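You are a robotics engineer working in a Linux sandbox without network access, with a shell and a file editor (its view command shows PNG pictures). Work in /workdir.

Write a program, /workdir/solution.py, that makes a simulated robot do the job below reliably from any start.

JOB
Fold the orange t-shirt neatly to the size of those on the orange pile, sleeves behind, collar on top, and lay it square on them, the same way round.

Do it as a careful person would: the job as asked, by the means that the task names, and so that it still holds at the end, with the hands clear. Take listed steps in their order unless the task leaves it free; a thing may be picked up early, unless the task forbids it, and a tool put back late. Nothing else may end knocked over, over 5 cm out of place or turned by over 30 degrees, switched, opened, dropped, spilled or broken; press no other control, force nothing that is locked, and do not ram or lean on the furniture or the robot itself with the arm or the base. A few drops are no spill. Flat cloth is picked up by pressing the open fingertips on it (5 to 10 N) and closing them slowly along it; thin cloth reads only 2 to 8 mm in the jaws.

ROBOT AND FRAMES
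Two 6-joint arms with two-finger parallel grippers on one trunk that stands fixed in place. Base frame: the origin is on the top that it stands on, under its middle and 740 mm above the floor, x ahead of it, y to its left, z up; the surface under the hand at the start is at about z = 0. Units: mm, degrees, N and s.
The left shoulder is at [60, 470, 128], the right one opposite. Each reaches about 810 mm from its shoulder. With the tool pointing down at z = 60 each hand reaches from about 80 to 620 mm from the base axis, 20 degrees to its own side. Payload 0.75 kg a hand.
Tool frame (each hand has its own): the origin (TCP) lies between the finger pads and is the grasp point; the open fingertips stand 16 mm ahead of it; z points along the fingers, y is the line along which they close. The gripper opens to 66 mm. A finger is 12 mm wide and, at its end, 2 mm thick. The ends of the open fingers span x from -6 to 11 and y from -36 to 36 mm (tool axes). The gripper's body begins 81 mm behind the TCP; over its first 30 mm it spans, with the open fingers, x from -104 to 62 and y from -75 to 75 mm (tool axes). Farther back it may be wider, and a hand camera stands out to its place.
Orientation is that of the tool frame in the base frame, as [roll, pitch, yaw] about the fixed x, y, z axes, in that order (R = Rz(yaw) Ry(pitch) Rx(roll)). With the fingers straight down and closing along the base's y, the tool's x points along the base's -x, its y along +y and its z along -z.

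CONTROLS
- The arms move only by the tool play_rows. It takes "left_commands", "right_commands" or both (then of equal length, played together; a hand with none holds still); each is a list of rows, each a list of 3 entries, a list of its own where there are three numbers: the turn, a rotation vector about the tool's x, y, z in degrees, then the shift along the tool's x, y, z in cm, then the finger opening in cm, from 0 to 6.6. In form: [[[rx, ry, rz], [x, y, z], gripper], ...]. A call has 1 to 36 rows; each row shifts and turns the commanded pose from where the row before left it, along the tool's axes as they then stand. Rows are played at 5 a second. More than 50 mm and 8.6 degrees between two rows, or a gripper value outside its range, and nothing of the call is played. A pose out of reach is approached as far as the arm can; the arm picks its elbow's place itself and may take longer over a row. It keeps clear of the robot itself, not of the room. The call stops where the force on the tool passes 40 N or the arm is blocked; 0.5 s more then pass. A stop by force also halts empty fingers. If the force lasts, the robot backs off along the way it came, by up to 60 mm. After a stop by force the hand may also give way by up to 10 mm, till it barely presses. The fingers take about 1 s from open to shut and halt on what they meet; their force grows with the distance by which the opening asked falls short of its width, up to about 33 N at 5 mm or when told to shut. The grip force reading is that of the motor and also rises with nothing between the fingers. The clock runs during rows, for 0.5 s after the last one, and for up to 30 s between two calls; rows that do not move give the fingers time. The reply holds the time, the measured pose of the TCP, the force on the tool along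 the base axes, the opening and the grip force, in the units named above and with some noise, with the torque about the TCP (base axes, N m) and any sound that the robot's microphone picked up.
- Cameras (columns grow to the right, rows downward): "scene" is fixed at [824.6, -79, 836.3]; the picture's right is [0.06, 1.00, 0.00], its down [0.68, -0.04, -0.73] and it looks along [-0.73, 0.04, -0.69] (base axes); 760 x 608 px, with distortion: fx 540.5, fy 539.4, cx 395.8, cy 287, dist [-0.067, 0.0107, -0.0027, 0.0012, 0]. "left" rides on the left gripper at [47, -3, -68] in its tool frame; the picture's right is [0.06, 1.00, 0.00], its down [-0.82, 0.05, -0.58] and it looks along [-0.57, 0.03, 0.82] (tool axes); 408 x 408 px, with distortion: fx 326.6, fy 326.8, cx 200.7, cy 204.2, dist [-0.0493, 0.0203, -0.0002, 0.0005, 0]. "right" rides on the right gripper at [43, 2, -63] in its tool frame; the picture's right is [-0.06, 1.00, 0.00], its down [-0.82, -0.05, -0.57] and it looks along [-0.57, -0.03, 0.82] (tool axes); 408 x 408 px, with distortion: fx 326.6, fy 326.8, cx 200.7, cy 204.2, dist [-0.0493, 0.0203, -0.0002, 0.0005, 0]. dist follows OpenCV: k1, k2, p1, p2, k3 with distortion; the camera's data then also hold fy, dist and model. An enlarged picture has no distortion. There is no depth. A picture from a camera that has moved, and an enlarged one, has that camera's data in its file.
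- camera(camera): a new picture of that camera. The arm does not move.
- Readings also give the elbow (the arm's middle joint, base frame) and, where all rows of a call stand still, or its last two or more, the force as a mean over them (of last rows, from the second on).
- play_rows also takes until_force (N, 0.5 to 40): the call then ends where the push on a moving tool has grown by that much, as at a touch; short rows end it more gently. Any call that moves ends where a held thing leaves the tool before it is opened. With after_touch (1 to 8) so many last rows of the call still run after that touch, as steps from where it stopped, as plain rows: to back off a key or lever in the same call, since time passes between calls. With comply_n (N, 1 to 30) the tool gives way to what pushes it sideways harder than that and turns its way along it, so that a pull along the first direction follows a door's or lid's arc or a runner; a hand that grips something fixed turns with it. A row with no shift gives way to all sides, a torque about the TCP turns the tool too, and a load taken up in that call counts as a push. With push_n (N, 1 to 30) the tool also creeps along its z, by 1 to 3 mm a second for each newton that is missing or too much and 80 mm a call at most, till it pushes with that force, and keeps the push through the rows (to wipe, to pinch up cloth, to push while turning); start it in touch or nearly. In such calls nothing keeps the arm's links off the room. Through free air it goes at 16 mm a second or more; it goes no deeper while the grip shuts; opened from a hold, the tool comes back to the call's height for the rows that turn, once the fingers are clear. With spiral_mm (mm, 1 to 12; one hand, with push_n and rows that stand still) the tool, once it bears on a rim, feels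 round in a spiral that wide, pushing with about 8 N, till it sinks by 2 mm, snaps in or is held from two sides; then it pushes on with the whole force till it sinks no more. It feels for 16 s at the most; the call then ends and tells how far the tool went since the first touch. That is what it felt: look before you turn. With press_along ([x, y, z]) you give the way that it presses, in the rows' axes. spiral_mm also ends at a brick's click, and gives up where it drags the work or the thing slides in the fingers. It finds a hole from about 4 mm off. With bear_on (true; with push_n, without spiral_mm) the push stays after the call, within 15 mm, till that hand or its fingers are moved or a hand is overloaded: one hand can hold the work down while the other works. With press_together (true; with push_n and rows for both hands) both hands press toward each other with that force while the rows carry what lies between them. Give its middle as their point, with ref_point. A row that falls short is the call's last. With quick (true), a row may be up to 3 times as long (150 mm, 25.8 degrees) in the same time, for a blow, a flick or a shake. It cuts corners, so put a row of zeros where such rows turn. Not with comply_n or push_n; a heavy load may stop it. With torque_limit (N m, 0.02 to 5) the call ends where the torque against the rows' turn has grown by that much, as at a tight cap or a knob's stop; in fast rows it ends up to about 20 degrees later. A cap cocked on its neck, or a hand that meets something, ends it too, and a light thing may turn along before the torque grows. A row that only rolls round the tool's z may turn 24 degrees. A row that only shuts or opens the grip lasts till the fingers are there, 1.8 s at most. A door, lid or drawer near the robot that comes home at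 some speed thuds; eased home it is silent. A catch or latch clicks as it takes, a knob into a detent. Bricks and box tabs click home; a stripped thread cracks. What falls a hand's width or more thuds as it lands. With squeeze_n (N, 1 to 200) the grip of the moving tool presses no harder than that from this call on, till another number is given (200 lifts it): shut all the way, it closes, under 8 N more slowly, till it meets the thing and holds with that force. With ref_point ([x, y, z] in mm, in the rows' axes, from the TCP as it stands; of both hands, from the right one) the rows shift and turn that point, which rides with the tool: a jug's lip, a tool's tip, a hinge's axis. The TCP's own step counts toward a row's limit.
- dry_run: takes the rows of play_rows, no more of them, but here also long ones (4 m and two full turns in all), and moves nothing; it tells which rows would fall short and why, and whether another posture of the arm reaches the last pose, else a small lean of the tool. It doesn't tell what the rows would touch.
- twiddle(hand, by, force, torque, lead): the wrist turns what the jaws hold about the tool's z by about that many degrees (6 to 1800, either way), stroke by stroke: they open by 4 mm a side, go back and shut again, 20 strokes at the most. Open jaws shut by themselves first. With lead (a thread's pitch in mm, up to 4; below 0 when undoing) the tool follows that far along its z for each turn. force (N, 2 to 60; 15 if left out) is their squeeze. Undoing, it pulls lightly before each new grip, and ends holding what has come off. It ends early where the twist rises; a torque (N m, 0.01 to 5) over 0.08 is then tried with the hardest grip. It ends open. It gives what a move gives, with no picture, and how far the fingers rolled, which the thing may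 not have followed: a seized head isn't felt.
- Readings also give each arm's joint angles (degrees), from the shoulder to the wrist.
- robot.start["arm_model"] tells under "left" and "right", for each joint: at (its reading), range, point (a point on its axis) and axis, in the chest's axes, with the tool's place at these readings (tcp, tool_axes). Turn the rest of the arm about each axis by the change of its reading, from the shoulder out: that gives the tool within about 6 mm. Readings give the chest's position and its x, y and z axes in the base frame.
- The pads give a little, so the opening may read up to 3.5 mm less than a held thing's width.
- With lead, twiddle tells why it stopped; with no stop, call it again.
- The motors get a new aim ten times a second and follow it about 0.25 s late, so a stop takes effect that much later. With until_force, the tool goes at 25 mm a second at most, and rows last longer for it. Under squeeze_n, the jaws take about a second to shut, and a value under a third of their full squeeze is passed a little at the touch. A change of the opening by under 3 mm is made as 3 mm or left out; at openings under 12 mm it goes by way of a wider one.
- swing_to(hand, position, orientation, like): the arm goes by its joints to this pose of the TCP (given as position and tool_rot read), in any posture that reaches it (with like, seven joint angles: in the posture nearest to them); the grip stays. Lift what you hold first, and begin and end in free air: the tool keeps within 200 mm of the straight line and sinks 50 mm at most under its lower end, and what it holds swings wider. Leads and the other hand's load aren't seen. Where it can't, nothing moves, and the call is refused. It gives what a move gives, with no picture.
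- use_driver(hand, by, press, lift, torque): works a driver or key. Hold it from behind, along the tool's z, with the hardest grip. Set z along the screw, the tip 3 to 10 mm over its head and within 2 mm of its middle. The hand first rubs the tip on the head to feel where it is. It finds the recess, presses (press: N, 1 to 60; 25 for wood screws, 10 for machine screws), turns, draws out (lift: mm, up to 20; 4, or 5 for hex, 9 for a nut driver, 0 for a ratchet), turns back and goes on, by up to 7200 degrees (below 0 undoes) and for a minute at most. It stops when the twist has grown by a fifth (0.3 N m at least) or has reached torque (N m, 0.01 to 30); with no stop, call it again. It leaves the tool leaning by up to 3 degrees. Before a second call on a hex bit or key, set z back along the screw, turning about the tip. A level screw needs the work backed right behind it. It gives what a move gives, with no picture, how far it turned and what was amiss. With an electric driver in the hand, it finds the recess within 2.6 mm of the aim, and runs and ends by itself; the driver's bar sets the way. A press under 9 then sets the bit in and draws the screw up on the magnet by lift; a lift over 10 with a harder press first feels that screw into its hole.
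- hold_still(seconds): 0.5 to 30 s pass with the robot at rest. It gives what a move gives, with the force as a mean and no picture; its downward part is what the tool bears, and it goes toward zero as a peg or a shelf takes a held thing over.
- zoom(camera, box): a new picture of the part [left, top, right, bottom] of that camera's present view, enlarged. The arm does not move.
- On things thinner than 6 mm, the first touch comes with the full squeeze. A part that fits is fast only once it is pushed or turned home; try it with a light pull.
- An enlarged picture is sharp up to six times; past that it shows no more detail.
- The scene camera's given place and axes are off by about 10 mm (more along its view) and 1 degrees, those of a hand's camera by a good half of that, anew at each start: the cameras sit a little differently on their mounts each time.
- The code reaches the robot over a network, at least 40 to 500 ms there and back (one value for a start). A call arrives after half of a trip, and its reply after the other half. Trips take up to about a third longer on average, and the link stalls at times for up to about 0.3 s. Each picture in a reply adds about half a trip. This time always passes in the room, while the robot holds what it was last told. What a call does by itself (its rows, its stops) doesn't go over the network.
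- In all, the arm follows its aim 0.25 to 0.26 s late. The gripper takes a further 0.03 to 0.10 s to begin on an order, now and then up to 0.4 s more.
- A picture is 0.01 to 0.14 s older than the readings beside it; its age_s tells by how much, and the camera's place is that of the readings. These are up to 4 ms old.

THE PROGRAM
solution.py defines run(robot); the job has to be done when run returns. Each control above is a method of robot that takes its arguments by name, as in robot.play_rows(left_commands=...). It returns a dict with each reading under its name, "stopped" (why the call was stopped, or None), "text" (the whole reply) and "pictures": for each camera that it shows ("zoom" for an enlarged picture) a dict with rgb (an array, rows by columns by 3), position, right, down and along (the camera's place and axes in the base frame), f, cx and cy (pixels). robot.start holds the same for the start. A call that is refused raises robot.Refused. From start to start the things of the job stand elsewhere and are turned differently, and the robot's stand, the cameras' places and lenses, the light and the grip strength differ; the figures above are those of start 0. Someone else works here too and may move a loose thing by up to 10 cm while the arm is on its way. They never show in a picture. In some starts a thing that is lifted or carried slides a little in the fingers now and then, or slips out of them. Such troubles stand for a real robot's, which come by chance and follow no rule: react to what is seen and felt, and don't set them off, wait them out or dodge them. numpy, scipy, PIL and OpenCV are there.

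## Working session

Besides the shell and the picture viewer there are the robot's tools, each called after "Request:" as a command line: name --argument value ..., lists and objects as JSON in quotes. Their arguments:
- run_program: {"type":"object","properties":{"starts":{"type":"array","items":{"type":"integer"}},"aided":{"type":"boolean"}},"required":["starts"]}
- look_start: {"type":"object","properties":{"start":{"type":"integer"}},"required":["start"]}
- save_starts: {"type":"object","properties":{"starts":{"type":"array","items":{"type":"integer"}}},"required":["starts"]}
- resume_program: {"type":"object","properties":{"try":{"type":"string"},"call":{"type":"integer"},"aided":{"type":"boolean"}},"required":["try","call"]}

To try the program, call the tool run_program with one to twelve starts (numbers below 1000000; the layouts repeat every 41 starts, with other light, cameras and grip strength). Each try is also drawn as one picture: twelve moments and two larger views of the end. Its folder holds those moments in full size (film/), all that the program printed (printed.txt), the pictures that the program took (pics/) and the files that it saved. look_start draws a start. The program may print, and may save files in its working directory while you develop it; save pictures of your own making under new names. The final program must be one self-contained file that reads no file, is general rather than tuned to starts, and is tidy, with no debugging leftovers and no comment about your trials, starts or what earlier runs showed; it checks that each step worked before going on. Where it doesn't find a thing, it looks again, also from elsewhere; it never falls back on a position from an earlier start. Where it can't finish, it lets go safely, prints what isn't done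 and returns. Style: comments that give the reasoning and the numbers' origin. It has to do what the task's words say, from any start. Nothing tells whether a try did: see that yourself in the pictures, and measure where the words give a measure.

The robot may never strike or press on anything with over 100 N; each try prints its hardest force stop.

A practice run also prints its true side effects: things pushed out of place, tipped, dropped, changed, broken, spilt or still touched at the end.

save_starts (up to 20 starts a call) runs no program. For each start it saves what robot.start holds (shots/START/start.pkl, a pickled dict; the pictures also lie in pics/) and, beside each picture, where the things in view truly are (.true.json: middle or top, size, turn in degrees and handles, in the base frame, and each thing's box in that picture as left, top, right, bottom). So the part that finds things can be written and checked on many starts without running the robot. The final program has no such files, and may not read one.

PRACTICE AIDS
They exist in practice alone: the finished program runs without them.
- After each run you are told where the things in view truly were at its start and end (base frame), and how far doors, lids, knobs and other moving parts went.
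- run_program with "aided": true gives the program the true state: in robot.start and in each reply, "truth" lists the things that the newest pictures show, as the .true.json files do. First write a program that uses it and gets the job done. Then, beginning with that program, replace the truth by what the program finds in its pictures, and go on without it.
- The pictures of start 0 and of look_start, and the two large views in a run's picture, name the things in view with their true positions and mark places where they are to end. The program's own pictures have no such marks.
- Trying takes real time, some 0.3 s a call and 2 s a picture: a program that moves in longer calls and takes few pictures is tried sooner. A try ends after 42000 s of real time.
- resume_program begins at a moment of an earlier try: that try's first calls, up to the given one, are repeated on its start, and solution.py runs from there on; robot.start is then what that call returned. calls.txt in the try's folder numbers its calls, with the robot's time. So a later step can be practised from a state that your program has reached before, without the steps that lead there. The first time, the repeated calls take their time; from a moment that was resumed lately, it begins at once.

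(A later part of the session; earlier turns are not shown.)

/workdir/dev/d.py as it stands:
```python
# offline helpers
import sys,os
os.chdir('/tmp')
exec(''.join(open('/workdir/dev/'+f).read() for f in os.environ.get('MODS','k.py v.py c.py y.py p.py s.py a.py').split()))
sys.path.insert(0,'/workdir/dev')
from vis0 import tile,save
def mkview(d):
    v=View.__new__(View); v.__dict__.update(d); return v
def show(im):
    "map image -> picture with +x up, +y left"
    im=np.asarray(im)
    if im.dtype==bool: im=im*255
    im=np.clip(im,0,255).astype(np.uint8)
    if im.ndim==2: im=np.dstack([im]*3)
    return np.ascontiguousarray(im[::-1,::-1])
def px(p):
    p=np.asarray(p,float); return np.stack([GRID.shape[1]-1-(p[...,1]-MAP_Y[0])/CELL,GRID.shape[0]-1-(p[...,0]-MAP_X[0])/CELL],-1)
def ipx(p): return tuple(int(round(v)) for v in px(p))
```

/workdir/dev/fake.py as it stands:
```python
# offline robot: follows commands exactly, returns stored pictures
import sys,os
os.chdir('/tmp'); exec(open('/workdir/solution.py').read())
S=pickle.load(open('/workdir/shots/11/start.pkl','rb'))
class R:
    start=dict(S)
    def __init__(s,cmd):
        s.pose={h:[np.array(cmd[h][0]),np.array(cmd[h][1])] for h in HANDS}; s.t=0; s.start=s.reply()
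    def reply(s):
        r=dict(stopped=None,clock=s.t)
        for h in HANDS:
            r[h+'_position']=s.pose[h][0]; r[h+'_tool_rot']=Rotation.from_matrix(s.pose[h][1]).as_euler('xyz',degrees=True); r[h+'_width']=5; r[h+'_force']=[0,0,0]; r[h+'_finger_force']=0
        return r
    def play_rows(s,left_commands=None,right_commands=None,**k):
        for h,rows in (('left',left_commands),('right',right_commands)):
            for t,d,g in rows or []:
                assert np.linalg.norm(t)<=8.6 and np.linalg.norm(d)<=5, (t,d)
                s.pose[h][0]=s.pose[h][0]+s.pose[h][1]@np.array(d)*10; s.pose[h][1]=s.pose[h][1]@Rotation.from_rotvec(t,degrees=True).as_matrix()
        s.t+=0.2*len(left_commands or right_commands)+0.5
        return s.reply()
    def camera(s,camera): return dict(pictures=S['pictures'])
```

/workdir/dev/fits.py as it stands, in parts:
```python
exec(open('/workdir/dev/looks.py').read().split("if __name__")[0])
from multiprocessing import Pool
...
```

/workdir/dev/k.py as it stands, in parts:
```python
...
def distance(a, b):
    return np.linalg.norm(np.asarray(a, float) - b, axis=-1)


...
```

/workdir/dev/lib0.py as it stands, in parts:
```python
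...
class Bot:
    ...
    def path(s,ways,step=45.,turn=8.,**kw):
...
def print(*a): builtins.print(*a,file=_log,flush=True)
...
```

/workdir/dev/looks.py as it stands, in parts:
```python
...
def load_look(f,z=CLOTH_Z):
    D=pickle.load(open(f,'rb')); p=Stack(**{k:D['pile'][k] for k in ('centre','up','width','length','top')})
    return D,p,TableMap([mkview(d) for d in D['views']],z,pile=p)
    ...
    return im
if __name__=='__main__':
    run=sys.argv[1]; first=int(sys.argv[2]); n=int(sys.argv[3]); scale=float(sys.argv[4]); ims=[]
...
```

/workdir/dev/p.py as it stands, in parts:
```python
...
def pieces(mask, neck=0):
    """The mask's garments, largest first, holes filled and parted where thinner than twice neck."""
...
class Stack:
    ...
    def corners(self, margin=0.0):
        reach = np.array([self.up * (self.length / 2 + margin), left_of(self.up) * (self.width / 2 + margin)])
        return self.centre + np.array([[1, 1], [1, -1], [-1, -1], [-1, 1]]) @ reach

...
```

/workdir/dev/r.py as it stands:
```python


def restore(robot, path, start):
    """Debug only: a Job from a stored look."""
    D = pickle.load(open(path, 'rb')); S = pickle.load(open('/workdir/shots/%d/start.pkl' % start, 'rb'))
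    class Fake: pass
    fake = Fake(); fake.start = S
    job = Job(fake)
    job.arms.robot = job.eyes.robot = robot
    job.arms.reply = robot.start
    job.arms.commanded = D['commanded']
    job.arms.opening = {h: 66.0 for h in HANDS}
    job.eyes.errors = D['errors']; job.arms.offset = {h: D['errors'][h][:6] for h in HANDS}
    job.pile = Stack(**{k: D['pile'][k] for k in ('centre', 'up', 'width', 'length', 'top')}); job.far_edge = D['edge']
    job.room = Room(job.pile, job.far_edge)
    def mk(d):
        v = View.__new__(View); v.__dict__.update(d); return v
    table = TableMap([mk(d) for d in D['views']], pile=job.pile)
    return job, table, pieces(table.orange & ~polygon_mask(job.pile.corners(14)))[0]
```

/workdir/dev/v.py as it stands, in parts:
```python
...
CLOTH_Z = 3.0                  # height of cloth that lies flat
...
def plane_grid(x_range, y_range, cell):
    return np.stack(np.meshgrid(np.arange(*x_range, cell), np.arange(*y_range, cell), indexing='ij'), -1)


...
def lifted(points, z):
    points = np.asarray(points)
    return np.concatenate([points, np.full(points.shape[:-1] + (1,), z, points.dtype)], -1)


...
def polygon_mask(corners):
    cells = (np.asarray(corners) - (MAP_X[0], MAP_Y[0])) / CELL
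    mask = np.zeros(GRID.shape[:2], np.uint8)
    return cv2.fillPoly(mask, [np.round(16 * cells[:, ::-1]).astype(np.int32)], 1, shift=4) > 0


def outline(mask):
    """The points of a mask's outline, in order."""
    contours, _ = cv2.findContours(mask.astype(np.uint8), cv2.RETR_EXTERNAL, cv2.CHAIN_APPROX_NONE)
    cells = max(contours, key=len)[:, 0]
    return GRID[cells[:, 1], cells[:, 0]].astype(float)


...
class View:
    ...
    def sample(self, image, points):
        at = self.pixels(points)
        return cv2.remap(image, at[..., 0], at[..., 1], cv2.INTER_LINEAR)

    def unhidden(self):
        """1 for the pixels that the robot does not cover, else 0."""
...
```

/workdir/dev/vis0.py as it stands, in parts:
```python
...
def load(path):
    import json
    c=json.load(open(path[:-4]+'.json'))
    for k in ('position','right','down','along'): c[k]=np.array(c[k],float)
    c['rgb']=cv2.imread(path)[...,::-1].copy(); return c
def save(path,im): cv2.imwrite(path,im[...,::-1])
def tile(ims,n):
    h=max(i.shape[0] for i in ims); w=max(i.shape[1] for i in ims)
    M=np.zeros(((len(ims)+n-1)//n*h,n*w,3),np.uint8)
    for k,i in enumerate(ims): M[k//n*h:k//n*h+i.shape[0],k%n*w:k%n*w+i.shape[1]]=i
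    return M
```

```bash
cd /workdir/dev; python looks.py 013 1 5 1.0; cut -c1-260 ../runs/013_start11/log.txt | grep -v '^  play' ; ls ../runs/013_start11 ../runs/013_start11/pics | head -120 | tr '\n' ' '
```

```text
CARRY 0.28382628996911685 {'left': (array([271.6, 134.4,   0. ,  80.6,   0. ,   0. ]), array([140. , 106.8,  12. ,  90. ,   0. ,   0. ])), 'right': (array([ 227.5, -131.6,    0. ,   80.6,    0. ,    0. ]), array([ 140. , -166.8,   12. ,   90. ,    0. ,    0. ]
pinched [('left', array([279.2, 130. ,   4.6]), array([271.6, 134.4,   0. ]), 4.3), ('right', array([ 230.2, -125.7,    4.4]), array([ 227.5, -131.6,   -0. ]), 7.0)]
LOOK 1 3 area 136192.0 t 358.7 [{'name': 'orange t-shirt', 'centre': [335.0, -24.0, 5.0], 'corners': [[115.0, 120.0, 11.0], [116.0, -183.0, 6.0], [472.0, -212.0, 10.0], [478.0, 151.0, 13.0]], 'top_z': 35.0, 'own_corners': [[116.0, -183.0, 6.0], [121.0, 121.0, 
flat 0.886353852776582 [332.8 -19.4] 0.8120432423726025
CARRY 0.4545675190452827 {'left': (array([ 429.2,  193.7,    0. , -179.2,    0. ,    0. ]), array([ 432.3,  -20.3,   16. , -179.2,    0. ,  -45. ]))}
pinched [('left', array([430.6, 195.2,   3.5]), array([429.2, 193.7,   0. ]), 0.0)]
LOOK 2 2 area 135408.0 t 388.1 [{'name': 'orange t-shirt', 'centre': [335.0, -25.0, 5.0], 'corners': [[115.0, 120.0, 11.0], [116.0, -183.0, 6.0], [472.0, -212.0, 10.0], [479.0, 151.0, 11.0]], 'top_z': 27.0, 'own_corners': [[116.0, -183.0, 6.0], [121.0, 121.0, 
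CARRY 0.0643948892471415 {'left': (array([ 135.4,  112.5,    0. , -179.2,    0. ,    0. ]), array([ 136.5,   32.5,   16. , -179.2,    0. ,  -45. ]))}
pinched [('left', array([138. , 106.4,   3.7]), array([135.4, 112.5,  -0. ]), 7.2)]
LOOK 3 3 area 121492.0 t 426.6 [{'name': 'orange t-shirt', 'centre': [328.0, -24.0, 6.0], 'corners': [[104.0, 53.0, 5.0], [105.0, -170.0, 4.0], [461.0, -210.0, 10.0], [475.0, 142.0, 14.0]], 'top_z': 35.0, 'own_corners': [[105.0, -170.0, 4.0], [118.0, 45.0, 16.
CARRY 0.34595095330097164 {'right': (array([ 425.4, -238.4,    0. ,   90.8,   30. ,    0. ]), array([422. ,  -4.4,  16. ,  90.8, -45. ,   0. ]))}
pinched [('right', array([ 427.3, -236.4,    6.7]), array([ 425.4, -238.4,    0. ]), 0.0)]
LOOK 4 3 area 122752.0 t 466.7 [{'name': 'orange t-shirt', 'centre': [328.0, -24.0, 6.0], 'corners': [[104.0, 53.0, 5.0], [105.0, -170.0, 4.0], [461.0, -210.0, 10.0], [475.0, 142.0, 14.0]], 'top_z': 35.0, 'own_corners': [[105.0, -170.0, 4.0], [118.0, 45.0, 16.
CARRY 0.0522489596732078 {'right': (array([ 154.2, -162.2,    0. ,   90.8,   30. ,    0. ]), array([152.9, -68.2,  16. ,  90.8, -45. ,   0. ]))}
pinched [('right', array([ 156.6, -151.2,    6.6]), array([ 154.2, -162.2,    0. ]), 4.1)]
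LOOK 5 3 area 115808.0 t 504.8 [{'name': 'orange t-shirt', 'centre': [316.0, -20.0, 7.0], 'corners': [[106.0, 94.0, 6.0], [116.0, -105.0, 15.0], [421.0, -216.0, 10.0], [477.0, 133.0, 13.0]], 'top_z': 42.0, 'own_corners': [[150.0, -119.0, 25.0], [111.0, 83.0, 5
CARRY 0.15950731141847002 {'left': (array([133.4,  39.5,   0. , -89.2,  35. ,   0. ]), array([476.4,  44.3,  22. , -89.2,  35. , -40. ])), 'right': (array([135.1, -84.5,   0. , -89.2, -35. ,   0. ]), array([478.1, -79.6,  22. , -89.2, -35. , -40. ]))}
pinched [('left', array([131.8,  30.4,   7.5]), array([133.4,  39.5,  -0. ]), 6.4), ('right', array([139.6, -73.2,   9.2]), array([135.1, -84.5,  -0. ]), 3.5)]
LOOK 6 3 area 63396.0 t 545.1 [{'name': 'orange t-shirt', 'centre': [401.0, -16.0, 10.0], 'corners': [[298.0, -198.0, 8.0], [408.0, -214.0, 10.0], [479.0, 130.0, 11.0], [318.0, 135.0, 5.0]], 'top_z': 44.0, 'own_corners': [[508.0, -112.0, 6.0], [399.0, 46.0, 12
CARRY 0.24168650117710938 {'left': (array([322.6, -19.8,   0. ,  90.8,   0. ,   0. ]), array([400.2, 434.9,  53. ,  64.1,   0. ,  45. ]))}
pinched [('left', array([329.5, -21.6,   6.8]), array([322.6, -19.8,  -0. ]), 4.1)]
PILE LOOK [{'name': 'orange t-shirt', 'centre': [312.0, 491.0, 61.0], 'corners': [[222.0, 404.0, 46.0], [405.0, 404.0, 65.0], [412.0, 537.0, 40.0], [243.0, 618.0, 6.0]], 'top_z': 104.0, 'own_corners': [[259.0, 470.0, 43.0], [323.0, 541.0, 43.0], [247.0, 601.0,
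../runs/013_start11: calls.txt film film.png log.txt look01.pkl look02.pkl look03.pkl look04.pkl look05.pkl look06.pkl pics pilelook577.pkl printed.txt solution.py  ../runs/013_start11/pics: 189_scene.json 189_scene.png 191_scene.json 191_scene.png 198_right.json 198_right.png 202_right.json 202_right.png 205_right.json 205_right.png 212_scene.json 212_scene.png 214_scene.json 214_scene.png 220_right.json 220_right.png 223_left.json 223_left.png 231_scene.json 231_scene.png 233_scene.json 233_scene.png 239_right.json 239_right.png 242_left.json 242_left.png 245_right.json 245_right.png 254_scene.json 254_scene.png 256_scene.json 256_scene.png 262_left.json 262_left.png 265_right.json 265_right.png 268_right.json 268_right.png 276_scene.json 276_scene.png 278_scene.json 278_scene.png 284_left.json 284_left.png 287_left.json 287_left.png 290_right.json 290_right.png 298_scene.json 298_scene.png 300_scene.json 300_scene.png 307_right.json 307_right.png 310_left.json 310_left.png 313_right.json 313_right.png 321_scene.json 321_scene.png 323_scene.json 323_scene.png 329_left.json 329_left.png 
```

View /tmp/a.png

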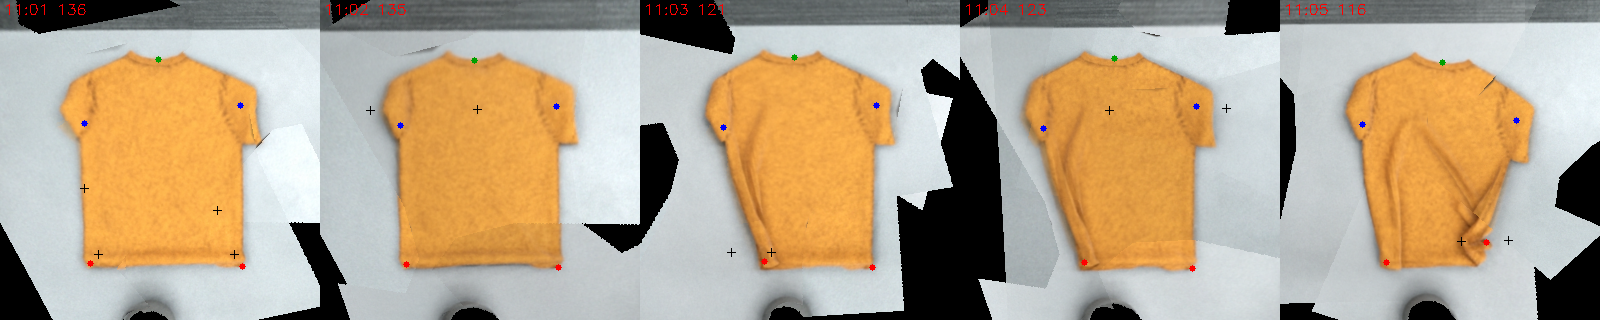

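View /workdir/runs/013_start11/film.png

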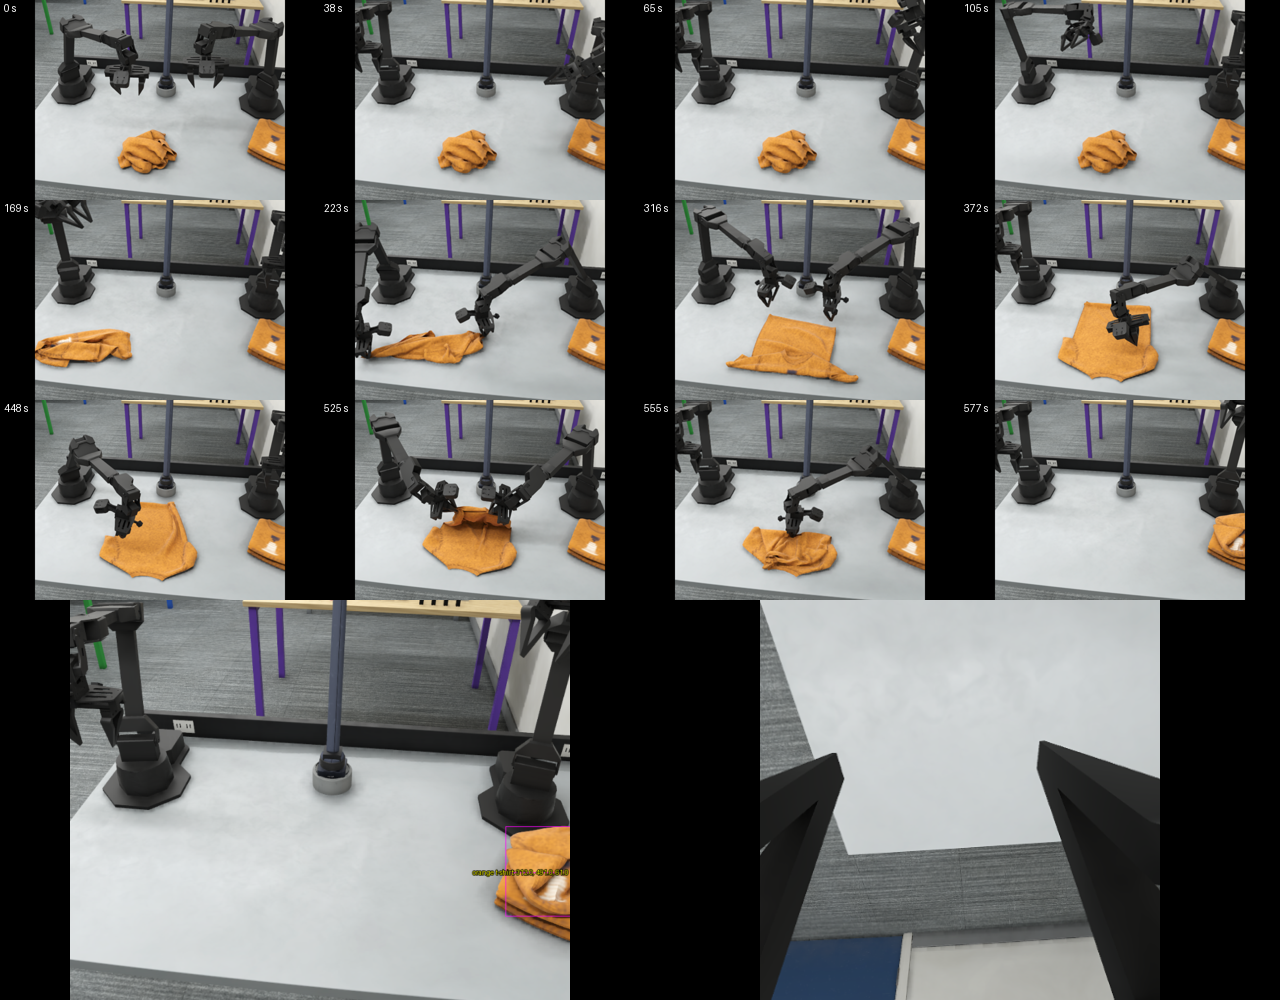

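```bash
cd /workdir/dev
cat > big.py <<'E'
exec(open('/workdir/dev/looks.py').read().split("if __name__")[0])
def fine(f,centre=None,half=270,cell=0.7,z=CLOTH_Z):
    D=pickle.load(open(f,'rb')); vs=[mkview(d) for d in D['views']]
    if centre is None:
        _,p,T=load_look(f); o=outline(pieces(T.orange&~polygon_mask(p.corners(14)))[0]); centre=(o.min(0)+o.max(0))/2
    P=lifted(plane_grid((-half,half),(-half,half),cell)+centre,z); acc=0; W=1e-9
    for v in vs:
        r=distance(P,v.position); w=((v.sample(v.unhidden().astype(np.float32),P)>0.99)*((v.position[2]-z)/r)**8*(400/r)**2)**3
        acc=acc+w[...,None]*v.sample(v.rgb,P); W=W+w
    im=show(acc/W[...,None])
    q=lambda p:tuple(int(a) for a in (im.shape[0]-1-(np.array(p[:2])-centre+half)/cell)[::-1])
    for t in D['truth'] or []:
        if 'own_corners' in t:
            for k,c in enumerate(t['own_corners']): cv2.circle(im,q(c),3,(255,0,0) if k<2 else (0,0,255),-1)
            cv2.circle(im,q(t['neck']),3,(0,160,0),-1)
    for g in D.get('marks',[]): cv2.drawMarker(im,q(g),(0,0,0),cv2.MARKER_CROSS,8)
    cv2.putText(im,f.split('runs/')[1][:-4],(3,14),0,.5,(255,0,0),1)
    return im
if __name__=='__main__':
    # big.py cell half cols RUN_startS:look ...
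    cell,half,cols=float(sys.argv[1]),float(sys.argv[2]),int(sys.argv[3]); ims=[]
    for a in sys.argv[4:]:
        d,ns=a.split(':')
        for n in ns.split(','):
            if n=='p':
                for f in sorted(glob.glob(f'/workdir/runs/{d}/pilelook*.pkl')): ims.append(fine(f,pickle.load(open(f,'rb'))['pile']['centre'],half,cell,55.))
            else: ims.append(fine(f'/workdir/runs/{d}/look{int(n):02d}.pkl',None,half,cell))
    save('/tmp/a.png',tile(ims,cols))
E
python big.py 0.95 250 3 013_start11:1,3,5,6,p; grep -A12 'CARRY 0.064' ../runs/013_start11/log.txt | cut -c1-200; grep 'LOOK 1' ../runs/013_start11/log.txt
```

```text
CARRY 0.0643948892471415 {'left': (array([ 135.4,  112.5,    0. , -179.2,    0. ,    0. ]), array([ 136.5,   32.5,   16. , -179.2,    0. ,  -45. ]))}
  play t=391.6 rows 13 sim 3.5 real 2 r tip [ 300.9 -420.   268.7] err [ 0.8 -0.3 -1.4] F [3.9 1.3 2.9] w 66.1/0
  play t=394.1 rows 9 sim 2.5 real 1 l tip [137.  111.3  89.8] err [ 1.5 -1.   4.9] F [ 1.  -0.4  2.5] w 36.0/0
  play t=395.1 rows 2 sim 1.0 real 1 l tip [137.7 111.1  33.7] err [ 2.1 -1.3  5.7] F [ 0.4 -0.4  1.8] w 36.0/0
  play t=396.6 rows 3 sim 1.5 real 6 l tip [137.6 108.4   3.5] err [ 4.3 -5.1 13.3] F [ 0.2  1.8 20.5] w 34.2/2
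  play t=402.2 rows 1 sim 5.6 real 46 l tip [138.  106.4   3.7] err [ 4.6 -7.  13.5] F [ 0.9  2.8 17.8] w 7.2/6
pinched [('left', array([138. , 106.4,   3.7]), array([135.4, 112.5,  -0. ]), 7.2)]
  play t=404.0 rows 6 sim 1.8 real 14 l tip [137.6  74.5  37.9] err [1.6 2.  0.7] F [-0.6  8.7  0.7] w 3.2/33
  play t=405.4 rows 3 sim 1.4 real 8 l tip [139.7  33.4  16.8] err [3.2 0.8 0.7] F [-1.4 12.6  1.9] w 3.2/33
  play t=406.9 rows 1 sim 1.5 real 8 l tip [139.7  32.8  16.6] err [3.2 0.2 0.5] F [-1.8 12.3  0.3] w 24.1/0
  play t=407.9 rows 2 sim 1.0 real 6 l tip [138.7  34.   34.8] err [  2.2   1.3 -11.5] F [-0.2  0.3 -2.5] w 24.1/0
  play t=411.3 rows 14 sim 3.4 real 3 l tip [301.9 418.4 269.6] err [ 2.  -1.5 -0.4] F [ 4.2 -1.5  3.2] w 65.8/0
  play t=416.2 rows 21 sim 4.9 real 3 r tip [ 393.1 -258.5  469.6] err [-3.1 -5.9 -0.4] F [-2.7 -4.5 -7.3] w 66.1/0
LOOK 1 3 area 136192.0 t 358.7 [{'name': 'orange t-shirt', 'centre': [335.0, -24.0, 5.0], 'corners': [[115.0, 120.0, 11.0], [116.0, -183.0, 6.0], [472.0, -212.0, 10.0], [478.0, 151.0, 13.0]], 'top_z': 35.0, 'own_corners': [[116.0, -183.0, 6.0], [121.0, 121.0, 2.0], [401.0, 134.0, 1.0], [439.0, -179.0, 1.0]], 'lies_open': 0.9, 'neck': [530.0, -15.0, 3.0]}]
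```

View /tmp/a.png

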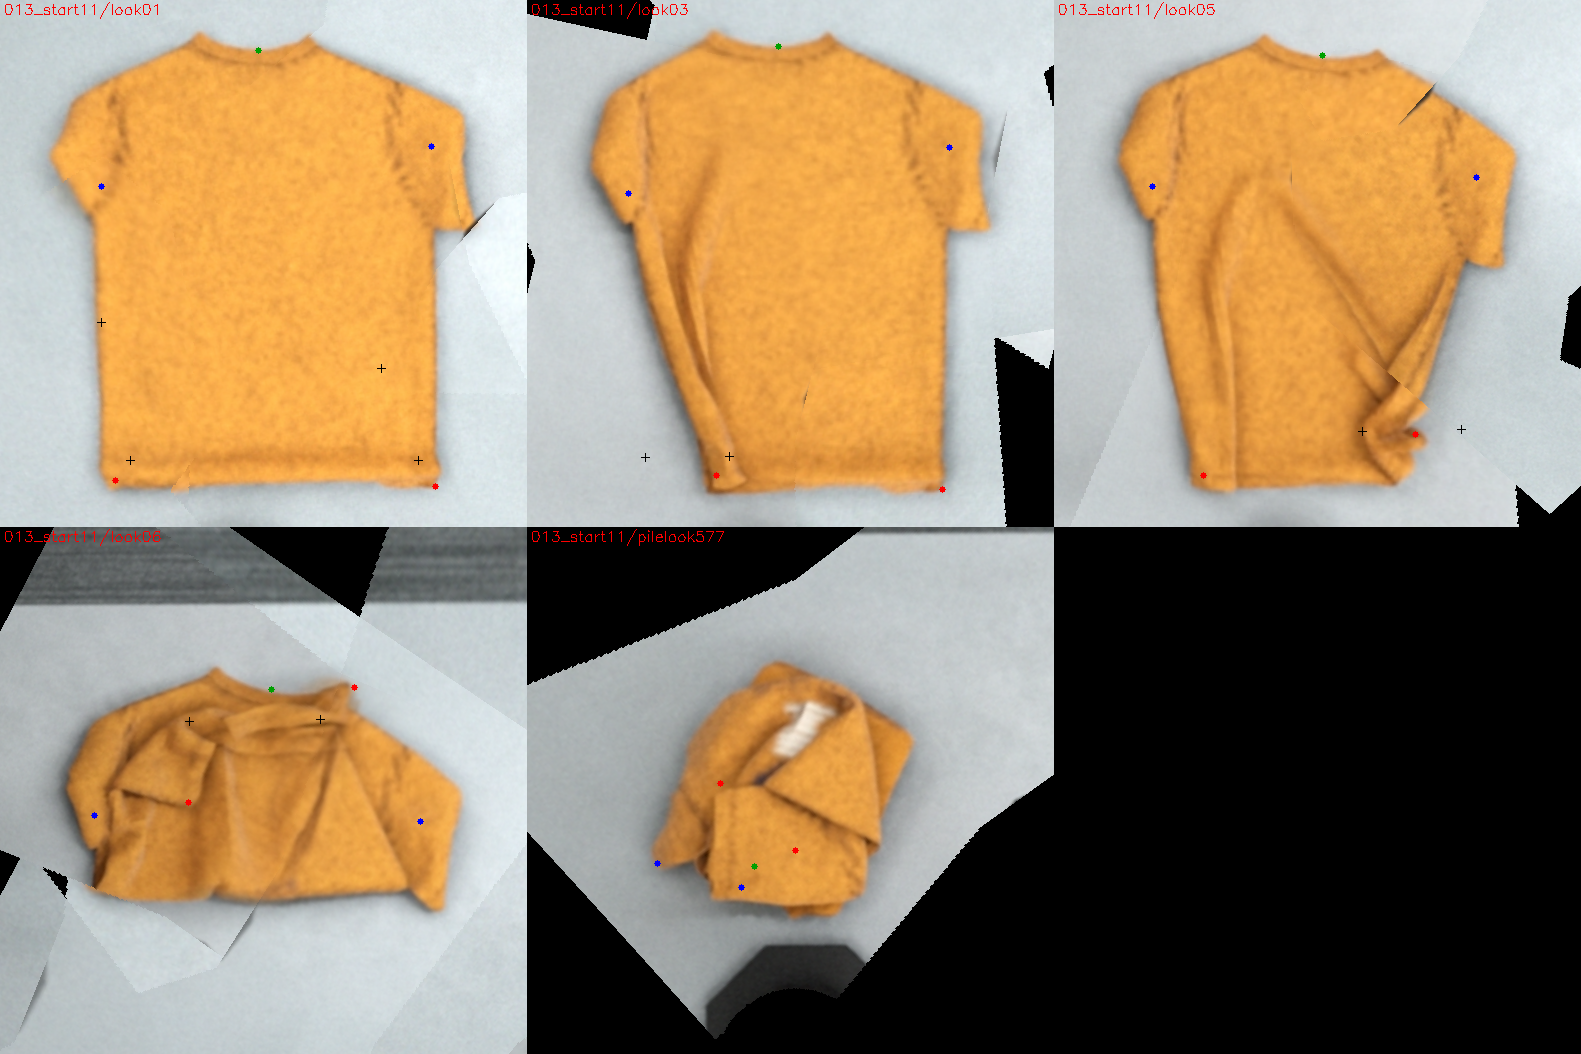

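```bash
cd /workdir/dev; cat > sc.py <<'E'
import sys,glob,cv2,numpy as np
sys.path.insert(0,'/workdir/dev')
from vis0 import tile,save
# sc.py RUN_startS l t r b scale cols nums...
d=sys.argv[1]; l,t,r,b=map(int,sys.argv[2:6]); s=float(sys.argv[6]); cols=int(sys.argv[7]); ims=[]
fs=[f for n in sys.argv[8:] for f in glob.glob(f'/workdir/runs/{d}/pics/{int(n):03d}_*.png')] or sorted(glob.glob(f'/workdir/runs/{d}/pics/*scene.png'))
for f in fs:
    im=cv2.imread(f)[:,:,::-1]
    if 'scene' in f: im=im[t:b,l:r]
    im=cv2.resize(im,None,fx=s,fy=s,interpolation=cv2.INTER_CUBIC).copy(); cv2.putText(im,f.split('/')[-1][:-4],(3,14),0,.5,(255,0,0),1); ims.append(im)
save('/tmp/a.png',tile(ims,cols))
E
python sc.py 013_start11 150 100 620 560 0.85 4 189 191 212 231 233 254 276 278 298 300 321 323
```

```text
(no output)
```

View /tmp/a.png

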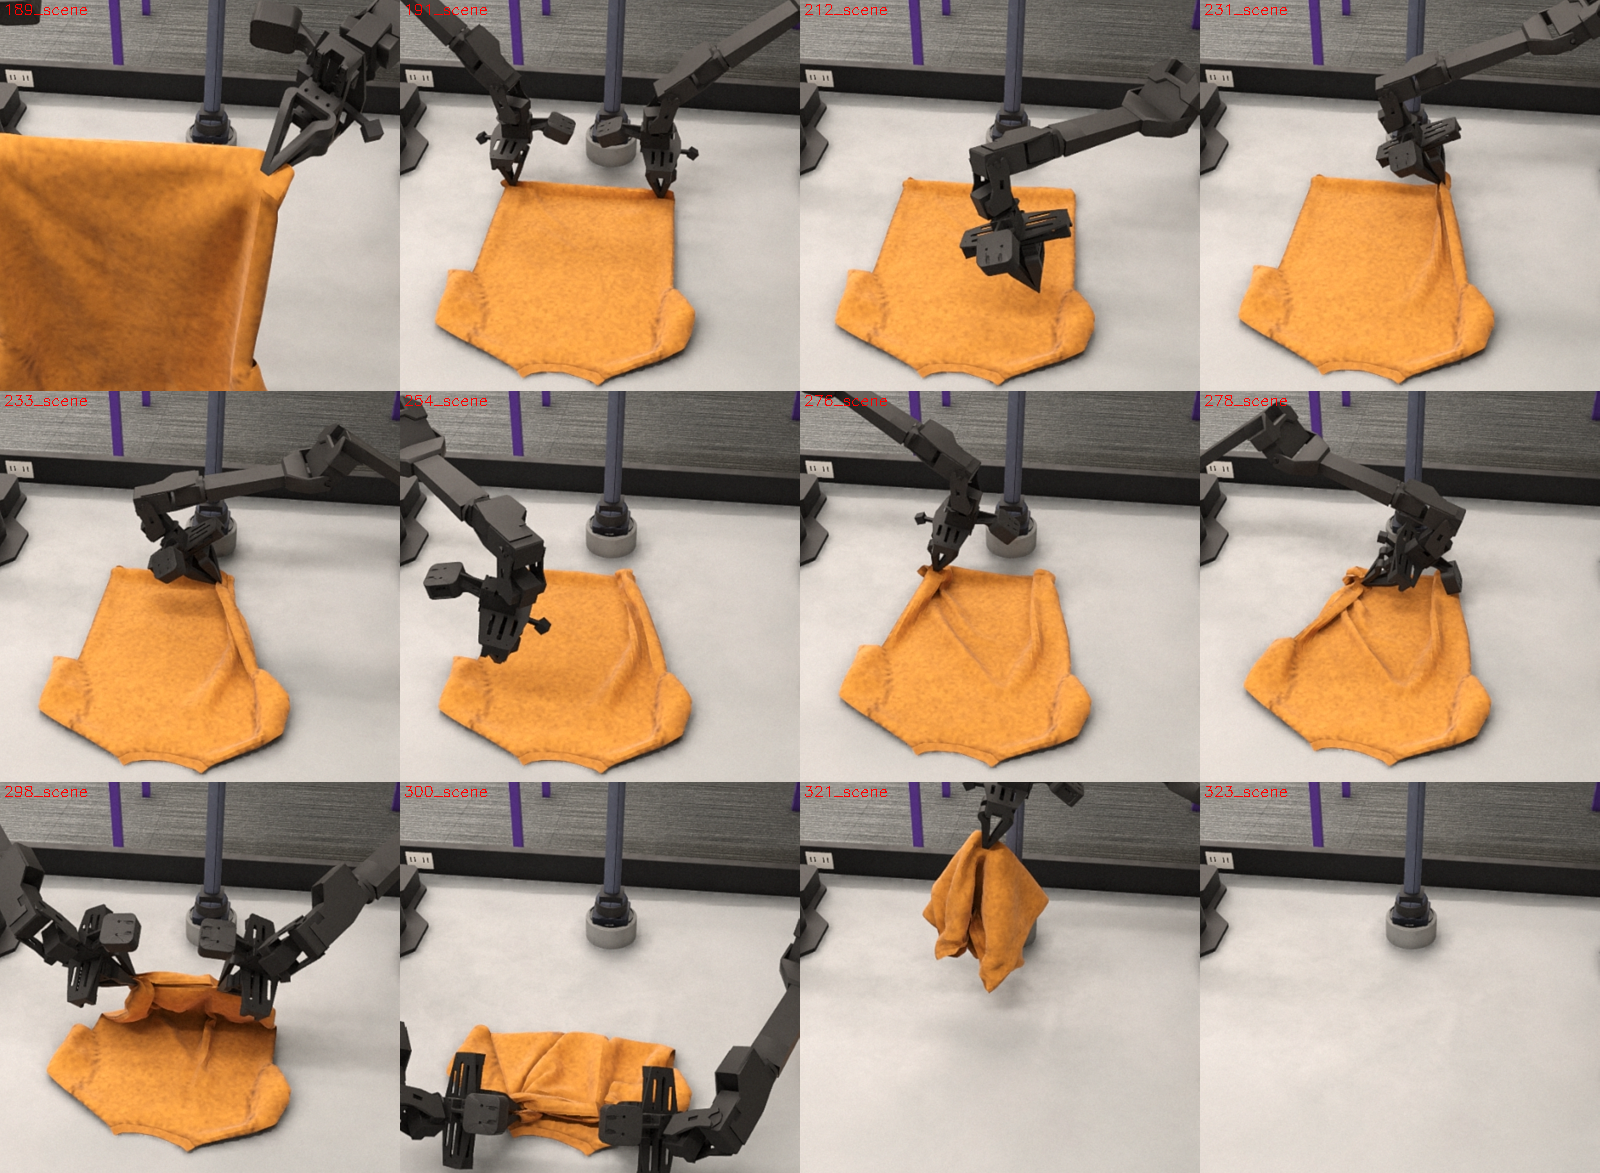

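```bash
cd /workdir/dev; grep -B2 '^pinched' ../runs/013_start11/log.txt | grep -v '^--' | cut -c1-230; python - <<'E'
import json,glob,numpy as np
for s in range(41):
    f=glob.glob(f'/workdir/shots/{s}/pics/*scene.true.json')
    if not f: continue
    T=json.load(open(f[0])); T=T if isinstance(T,list) else T.get('things',T)
    P=[t for t in T if 'folded' in t['name']]; H=[t for t in T if t['name']=='orange t-shirt']
    if s==0: print(P[0])
    if P:
        p=P[0]; c=np.array(p.get('centre',p.get('middle'))[:2]); 
        print(s,c,p.get('yaw',p.get('turn')), 'far arm %.0f'%max(np.linalg.norm(c-[60,470]),np.linalg.norm(c-[60,-470])), 'heap',H[0]['centre'][:2] if H else None)
    else: print(s,'pile not in scene view')
E
```

```text
  play t=318.3 rows 3 sim 1.3 real 4 l tip [274.8 131.3   4.1] err [ 5.2 -4.8 13.3] F [ 0.4  1.2 16.1] w 43.5/0 r tip [ 230.2 -127.9    4.1] err [ 4.3  5.1 13.8] F [-0.7 -2.9 19.7] w 44.1/0
  play t=323.9 rows 1 sim 5.6 real 43 l tip [279.2 130.    4.6] err [ 9.3 -6.  13.9] F [ 2.5 -0.5 13.3] w 4.3/10 r tip [ 230.2 -125.7    4.4] err [ 4.3  7.1 14.1] F [-1.4 -2.4 14.8] w 7.0/6
pinched [('left', array([279.2, 130. ,   4.6]), array([271.6, 134.4,   0. ]), 4.3), ('right', array([ 230.2, -125.7,    4.4]), array([ 227.5, -131.6,   -0. ]), 7.0)]
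  play t=368.0 rows 3 sim 1.2 real 5 l tip [429.  191.3   3.6] err [ 0.8 -5.3 13.3] F [-0.7 -0.6 14.4] w 36.2/1
  play t=369.2 rows 1 sim 1.2 real 5 l tip [430.6 195.2   3.5] err [ 2.3 -1.6 13.2] F [-3.8  3.7 14. ] w 0.0/24
pinched [('left', array([430.6, 195.2,   3.5]), array([429.2, 193.7,   0. ]), 0.0)]
  play t=396.6 rows 3 sim 1.5 real 6 l tip [137.6 108.4   3.5] err [ 4.3 -5.1 13.3] F [ 0.2  1.8 20.5] w 34.2/2
  play t=402.2 rows 1 sim 5.6 real 46 l tip [138.  106.4   3.7] err [ 4.6 -7.  13.5] F [ 0.9  2.8 17.8] w 7.2/6
pinched [('left', array([138. , 106.4,   3.7]), array([135.4, 112.5,  -0. ]), 7.2)]
  play t=444.2 rows 3 sim 1.4 real 1 r tip [ 426.5 -236.6    6.6] err [ 0.9  3.3 16.1] F [-8.3 -6.3 21.6] w 37.4/4
  play t=445.5 rows 1 sim 1.3 real 1 r tip [ 427.3 -236.4    6.7] err [ 1.6  3.4 16.1] F [-6.7 -5.4 20.1] w 0.0/24
pinched [('right', array([ 427.3, -236.4,    6.7]), array([ 425.4, -238.4,    0. ]), 0.0)]
  play t=477.4 rows 4 sim 1.5 real 6 r tip [ 155.5 -152.2    6.7] err [ 2.9 10.9 16.3] F [-0.3 -5.3 18.3] w 36.0/0
  play t=483.0 rows 1 sim 5.6 real 45 r tip [ 156.6 -151.2    6.6] err [ 3.9 11.9 16.2] F [-1.2 -4.6 16.5] w 4.1/12
pinched [('right', array([ 156.6, -151.2,    6.6]), array([ 154.2, -162.2,    0. ]), 4.1)]
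  play t=515.9 rows 3 sim 1.2 real 8 l tip [135.9  32.1   7.5] err [ 4.3 -7.1 16.1] F [ 0.8  2.9 12.5] w 43.8/0 r tip [139.1 -75.4   8.9] err [ 4.9  5.3 12.8] F [-0.7 -3.4 14.5] w 43.8/0
  play t=521.6 rows 1 sim 5.7 real 47 l tip [131.8  30.4   7.5] err [ 0.1 -8.8 16.1] F [-0.1  1.4 10.7] w 6.4/5 r tip [139.6 -73.2   9.2] err [ 5.3  7.5 13.1] F [ 1.3 -2.4 10.7] w 3.5/33
pinched [('left', array([131.8,  30.4,   7.5]), array([133.4,  39.5,  -0. ]), 6.4), ('right', array([139.6, -73.2,   9.2]), array([135.1, -84.5,  -0. ]), 3.5)]
  play t=553.0 rows 3 sim 1.3 real 5 l tip [322.8 -22.9   6.5] err [-0.4 -6.1 13.4] F [ 1.3 -3.6 11.9] w 43.2/0
  play t=555.2 rows 1 sim 2.2 real 20 l tip [329.5 -21.6   6.8] err [ 6.2 -4.7 13.8] F [ 3.3 -3.9 10.9] w 4.1/33
pinched [('left', array([329.5, -21.6,   6.8]), array([322.6, -19.8,  -0. ]), 4.1)]
{'name': 'folded orange t-shirt', 'centre': [106.0, -209.0, 31.0], 'size': [189.0, 229.0, 21.0], 'yaw': -59.0, 'tilt': 0, 'foot_top_z': [21.0, 42.0], 'box': [249, 295, 370, 395]}
0 [ 106. -209.] -59.0 far arm 681 heap [172.0, 59.0]
1 [314. 391.] 84.0 far arm 898 heap [427.0, 47.0]
2 [310. 346.] 61.0 far arm 853 heap [366.0, -32.0]
3 [304. 364.] 63.0 far arm 869 heap [371.0, -69.0]
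4 [396. 338.] 90.0 far arm 875 heap [400.0, 46.0]
5 [225. 249.] 93.0 far arm 738 heap [332.0, -153.0]
6 [ 161. -274.] -107.0 far arm 751 heap [91.0, 171.0]
7 [ 172. -184.] -78.0 far arm 664 heap [175.0, 191.0]
8 [309. 410.] 102.0 far arm 915 heap [238.0, -16.0]
9 [421. 399.] 97.0 far arm 941 heap [376.0, 86.0]
10 pile not in scene view
11 [316. 475.] 63.0 far arm 979 heap [423.0, -30.0]
12 [ 191. -237.] -120.0 far arm 719 heap [110.0, 155.0]
13 [408. 428.] 95.0 far arm 963 heap [382.0, 12.0]
14 [243. 215.] 87.0 far arm 709 heap [252.0, -60.0]
15 pile not in scene view
16 [375. 286.] 85.0 far arm 819 heap [300.0, -15.0]
17 [305. 309.] 116.0 far arm 817 heap [365.0, -132.0]
18 [330. 406.] 88.0 far arm 917 heap [292.0, 37.0]
19 [ 148. -205.] -62.0 far arm 681 heap [113.0, 195.0]
20 [329. 546.] 77.0 far arm 1051 heap [330.0, 115.0]
21 [373. 440.] 87.0 far arm 962 heap [334.0, 33.0]
22 [264. 105.] 78.0 far arm 610 heap [193.0, -220.0]
23 [247. 206.] 63.0 far arm 701 heap [357.0, -285.0]
24 pile not in scene view
25 [ 146. -199.] -92.0 far arm 675 heap [144.0, 236.0]
26 pile not in scene view
27 [ 215. -248.] -78.0 far arm 735 heap [168.0, 185.0]
28 pile not in scene view
29 [415. 465.] 92.0 far arm 1000 heap [311.0, -15.0]
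30 [246. 280.] 118.0 far arm 773 heap [214.0, -77.0]
31 pile not in scene view
32 [322. 357.] 68.0 far arm 868 heap [423.0, -18.0]
33 [ 180. -186.] -78.0 far arm 667 heap [105.0, 179.0]
34 [ 179. -252.] -110.0 far arm 732 heap [65.0, 241.0]
35 [ 207. -169.] -59.0 far arm 656 heap [101.0, 145.0]
36 [422. 390.] 94.0 far arm 933 heap [367.0, -60.0]
37 [332. 338.] 87.0 far arm 853 heap [392.0, -113.0]
38 [ 177. -272.] -119.0 far arm 751 heap [102.0, 139.0]
39 [ 222. -189.] -73.0 far arm 679 heap [136.0, 228.0]
```

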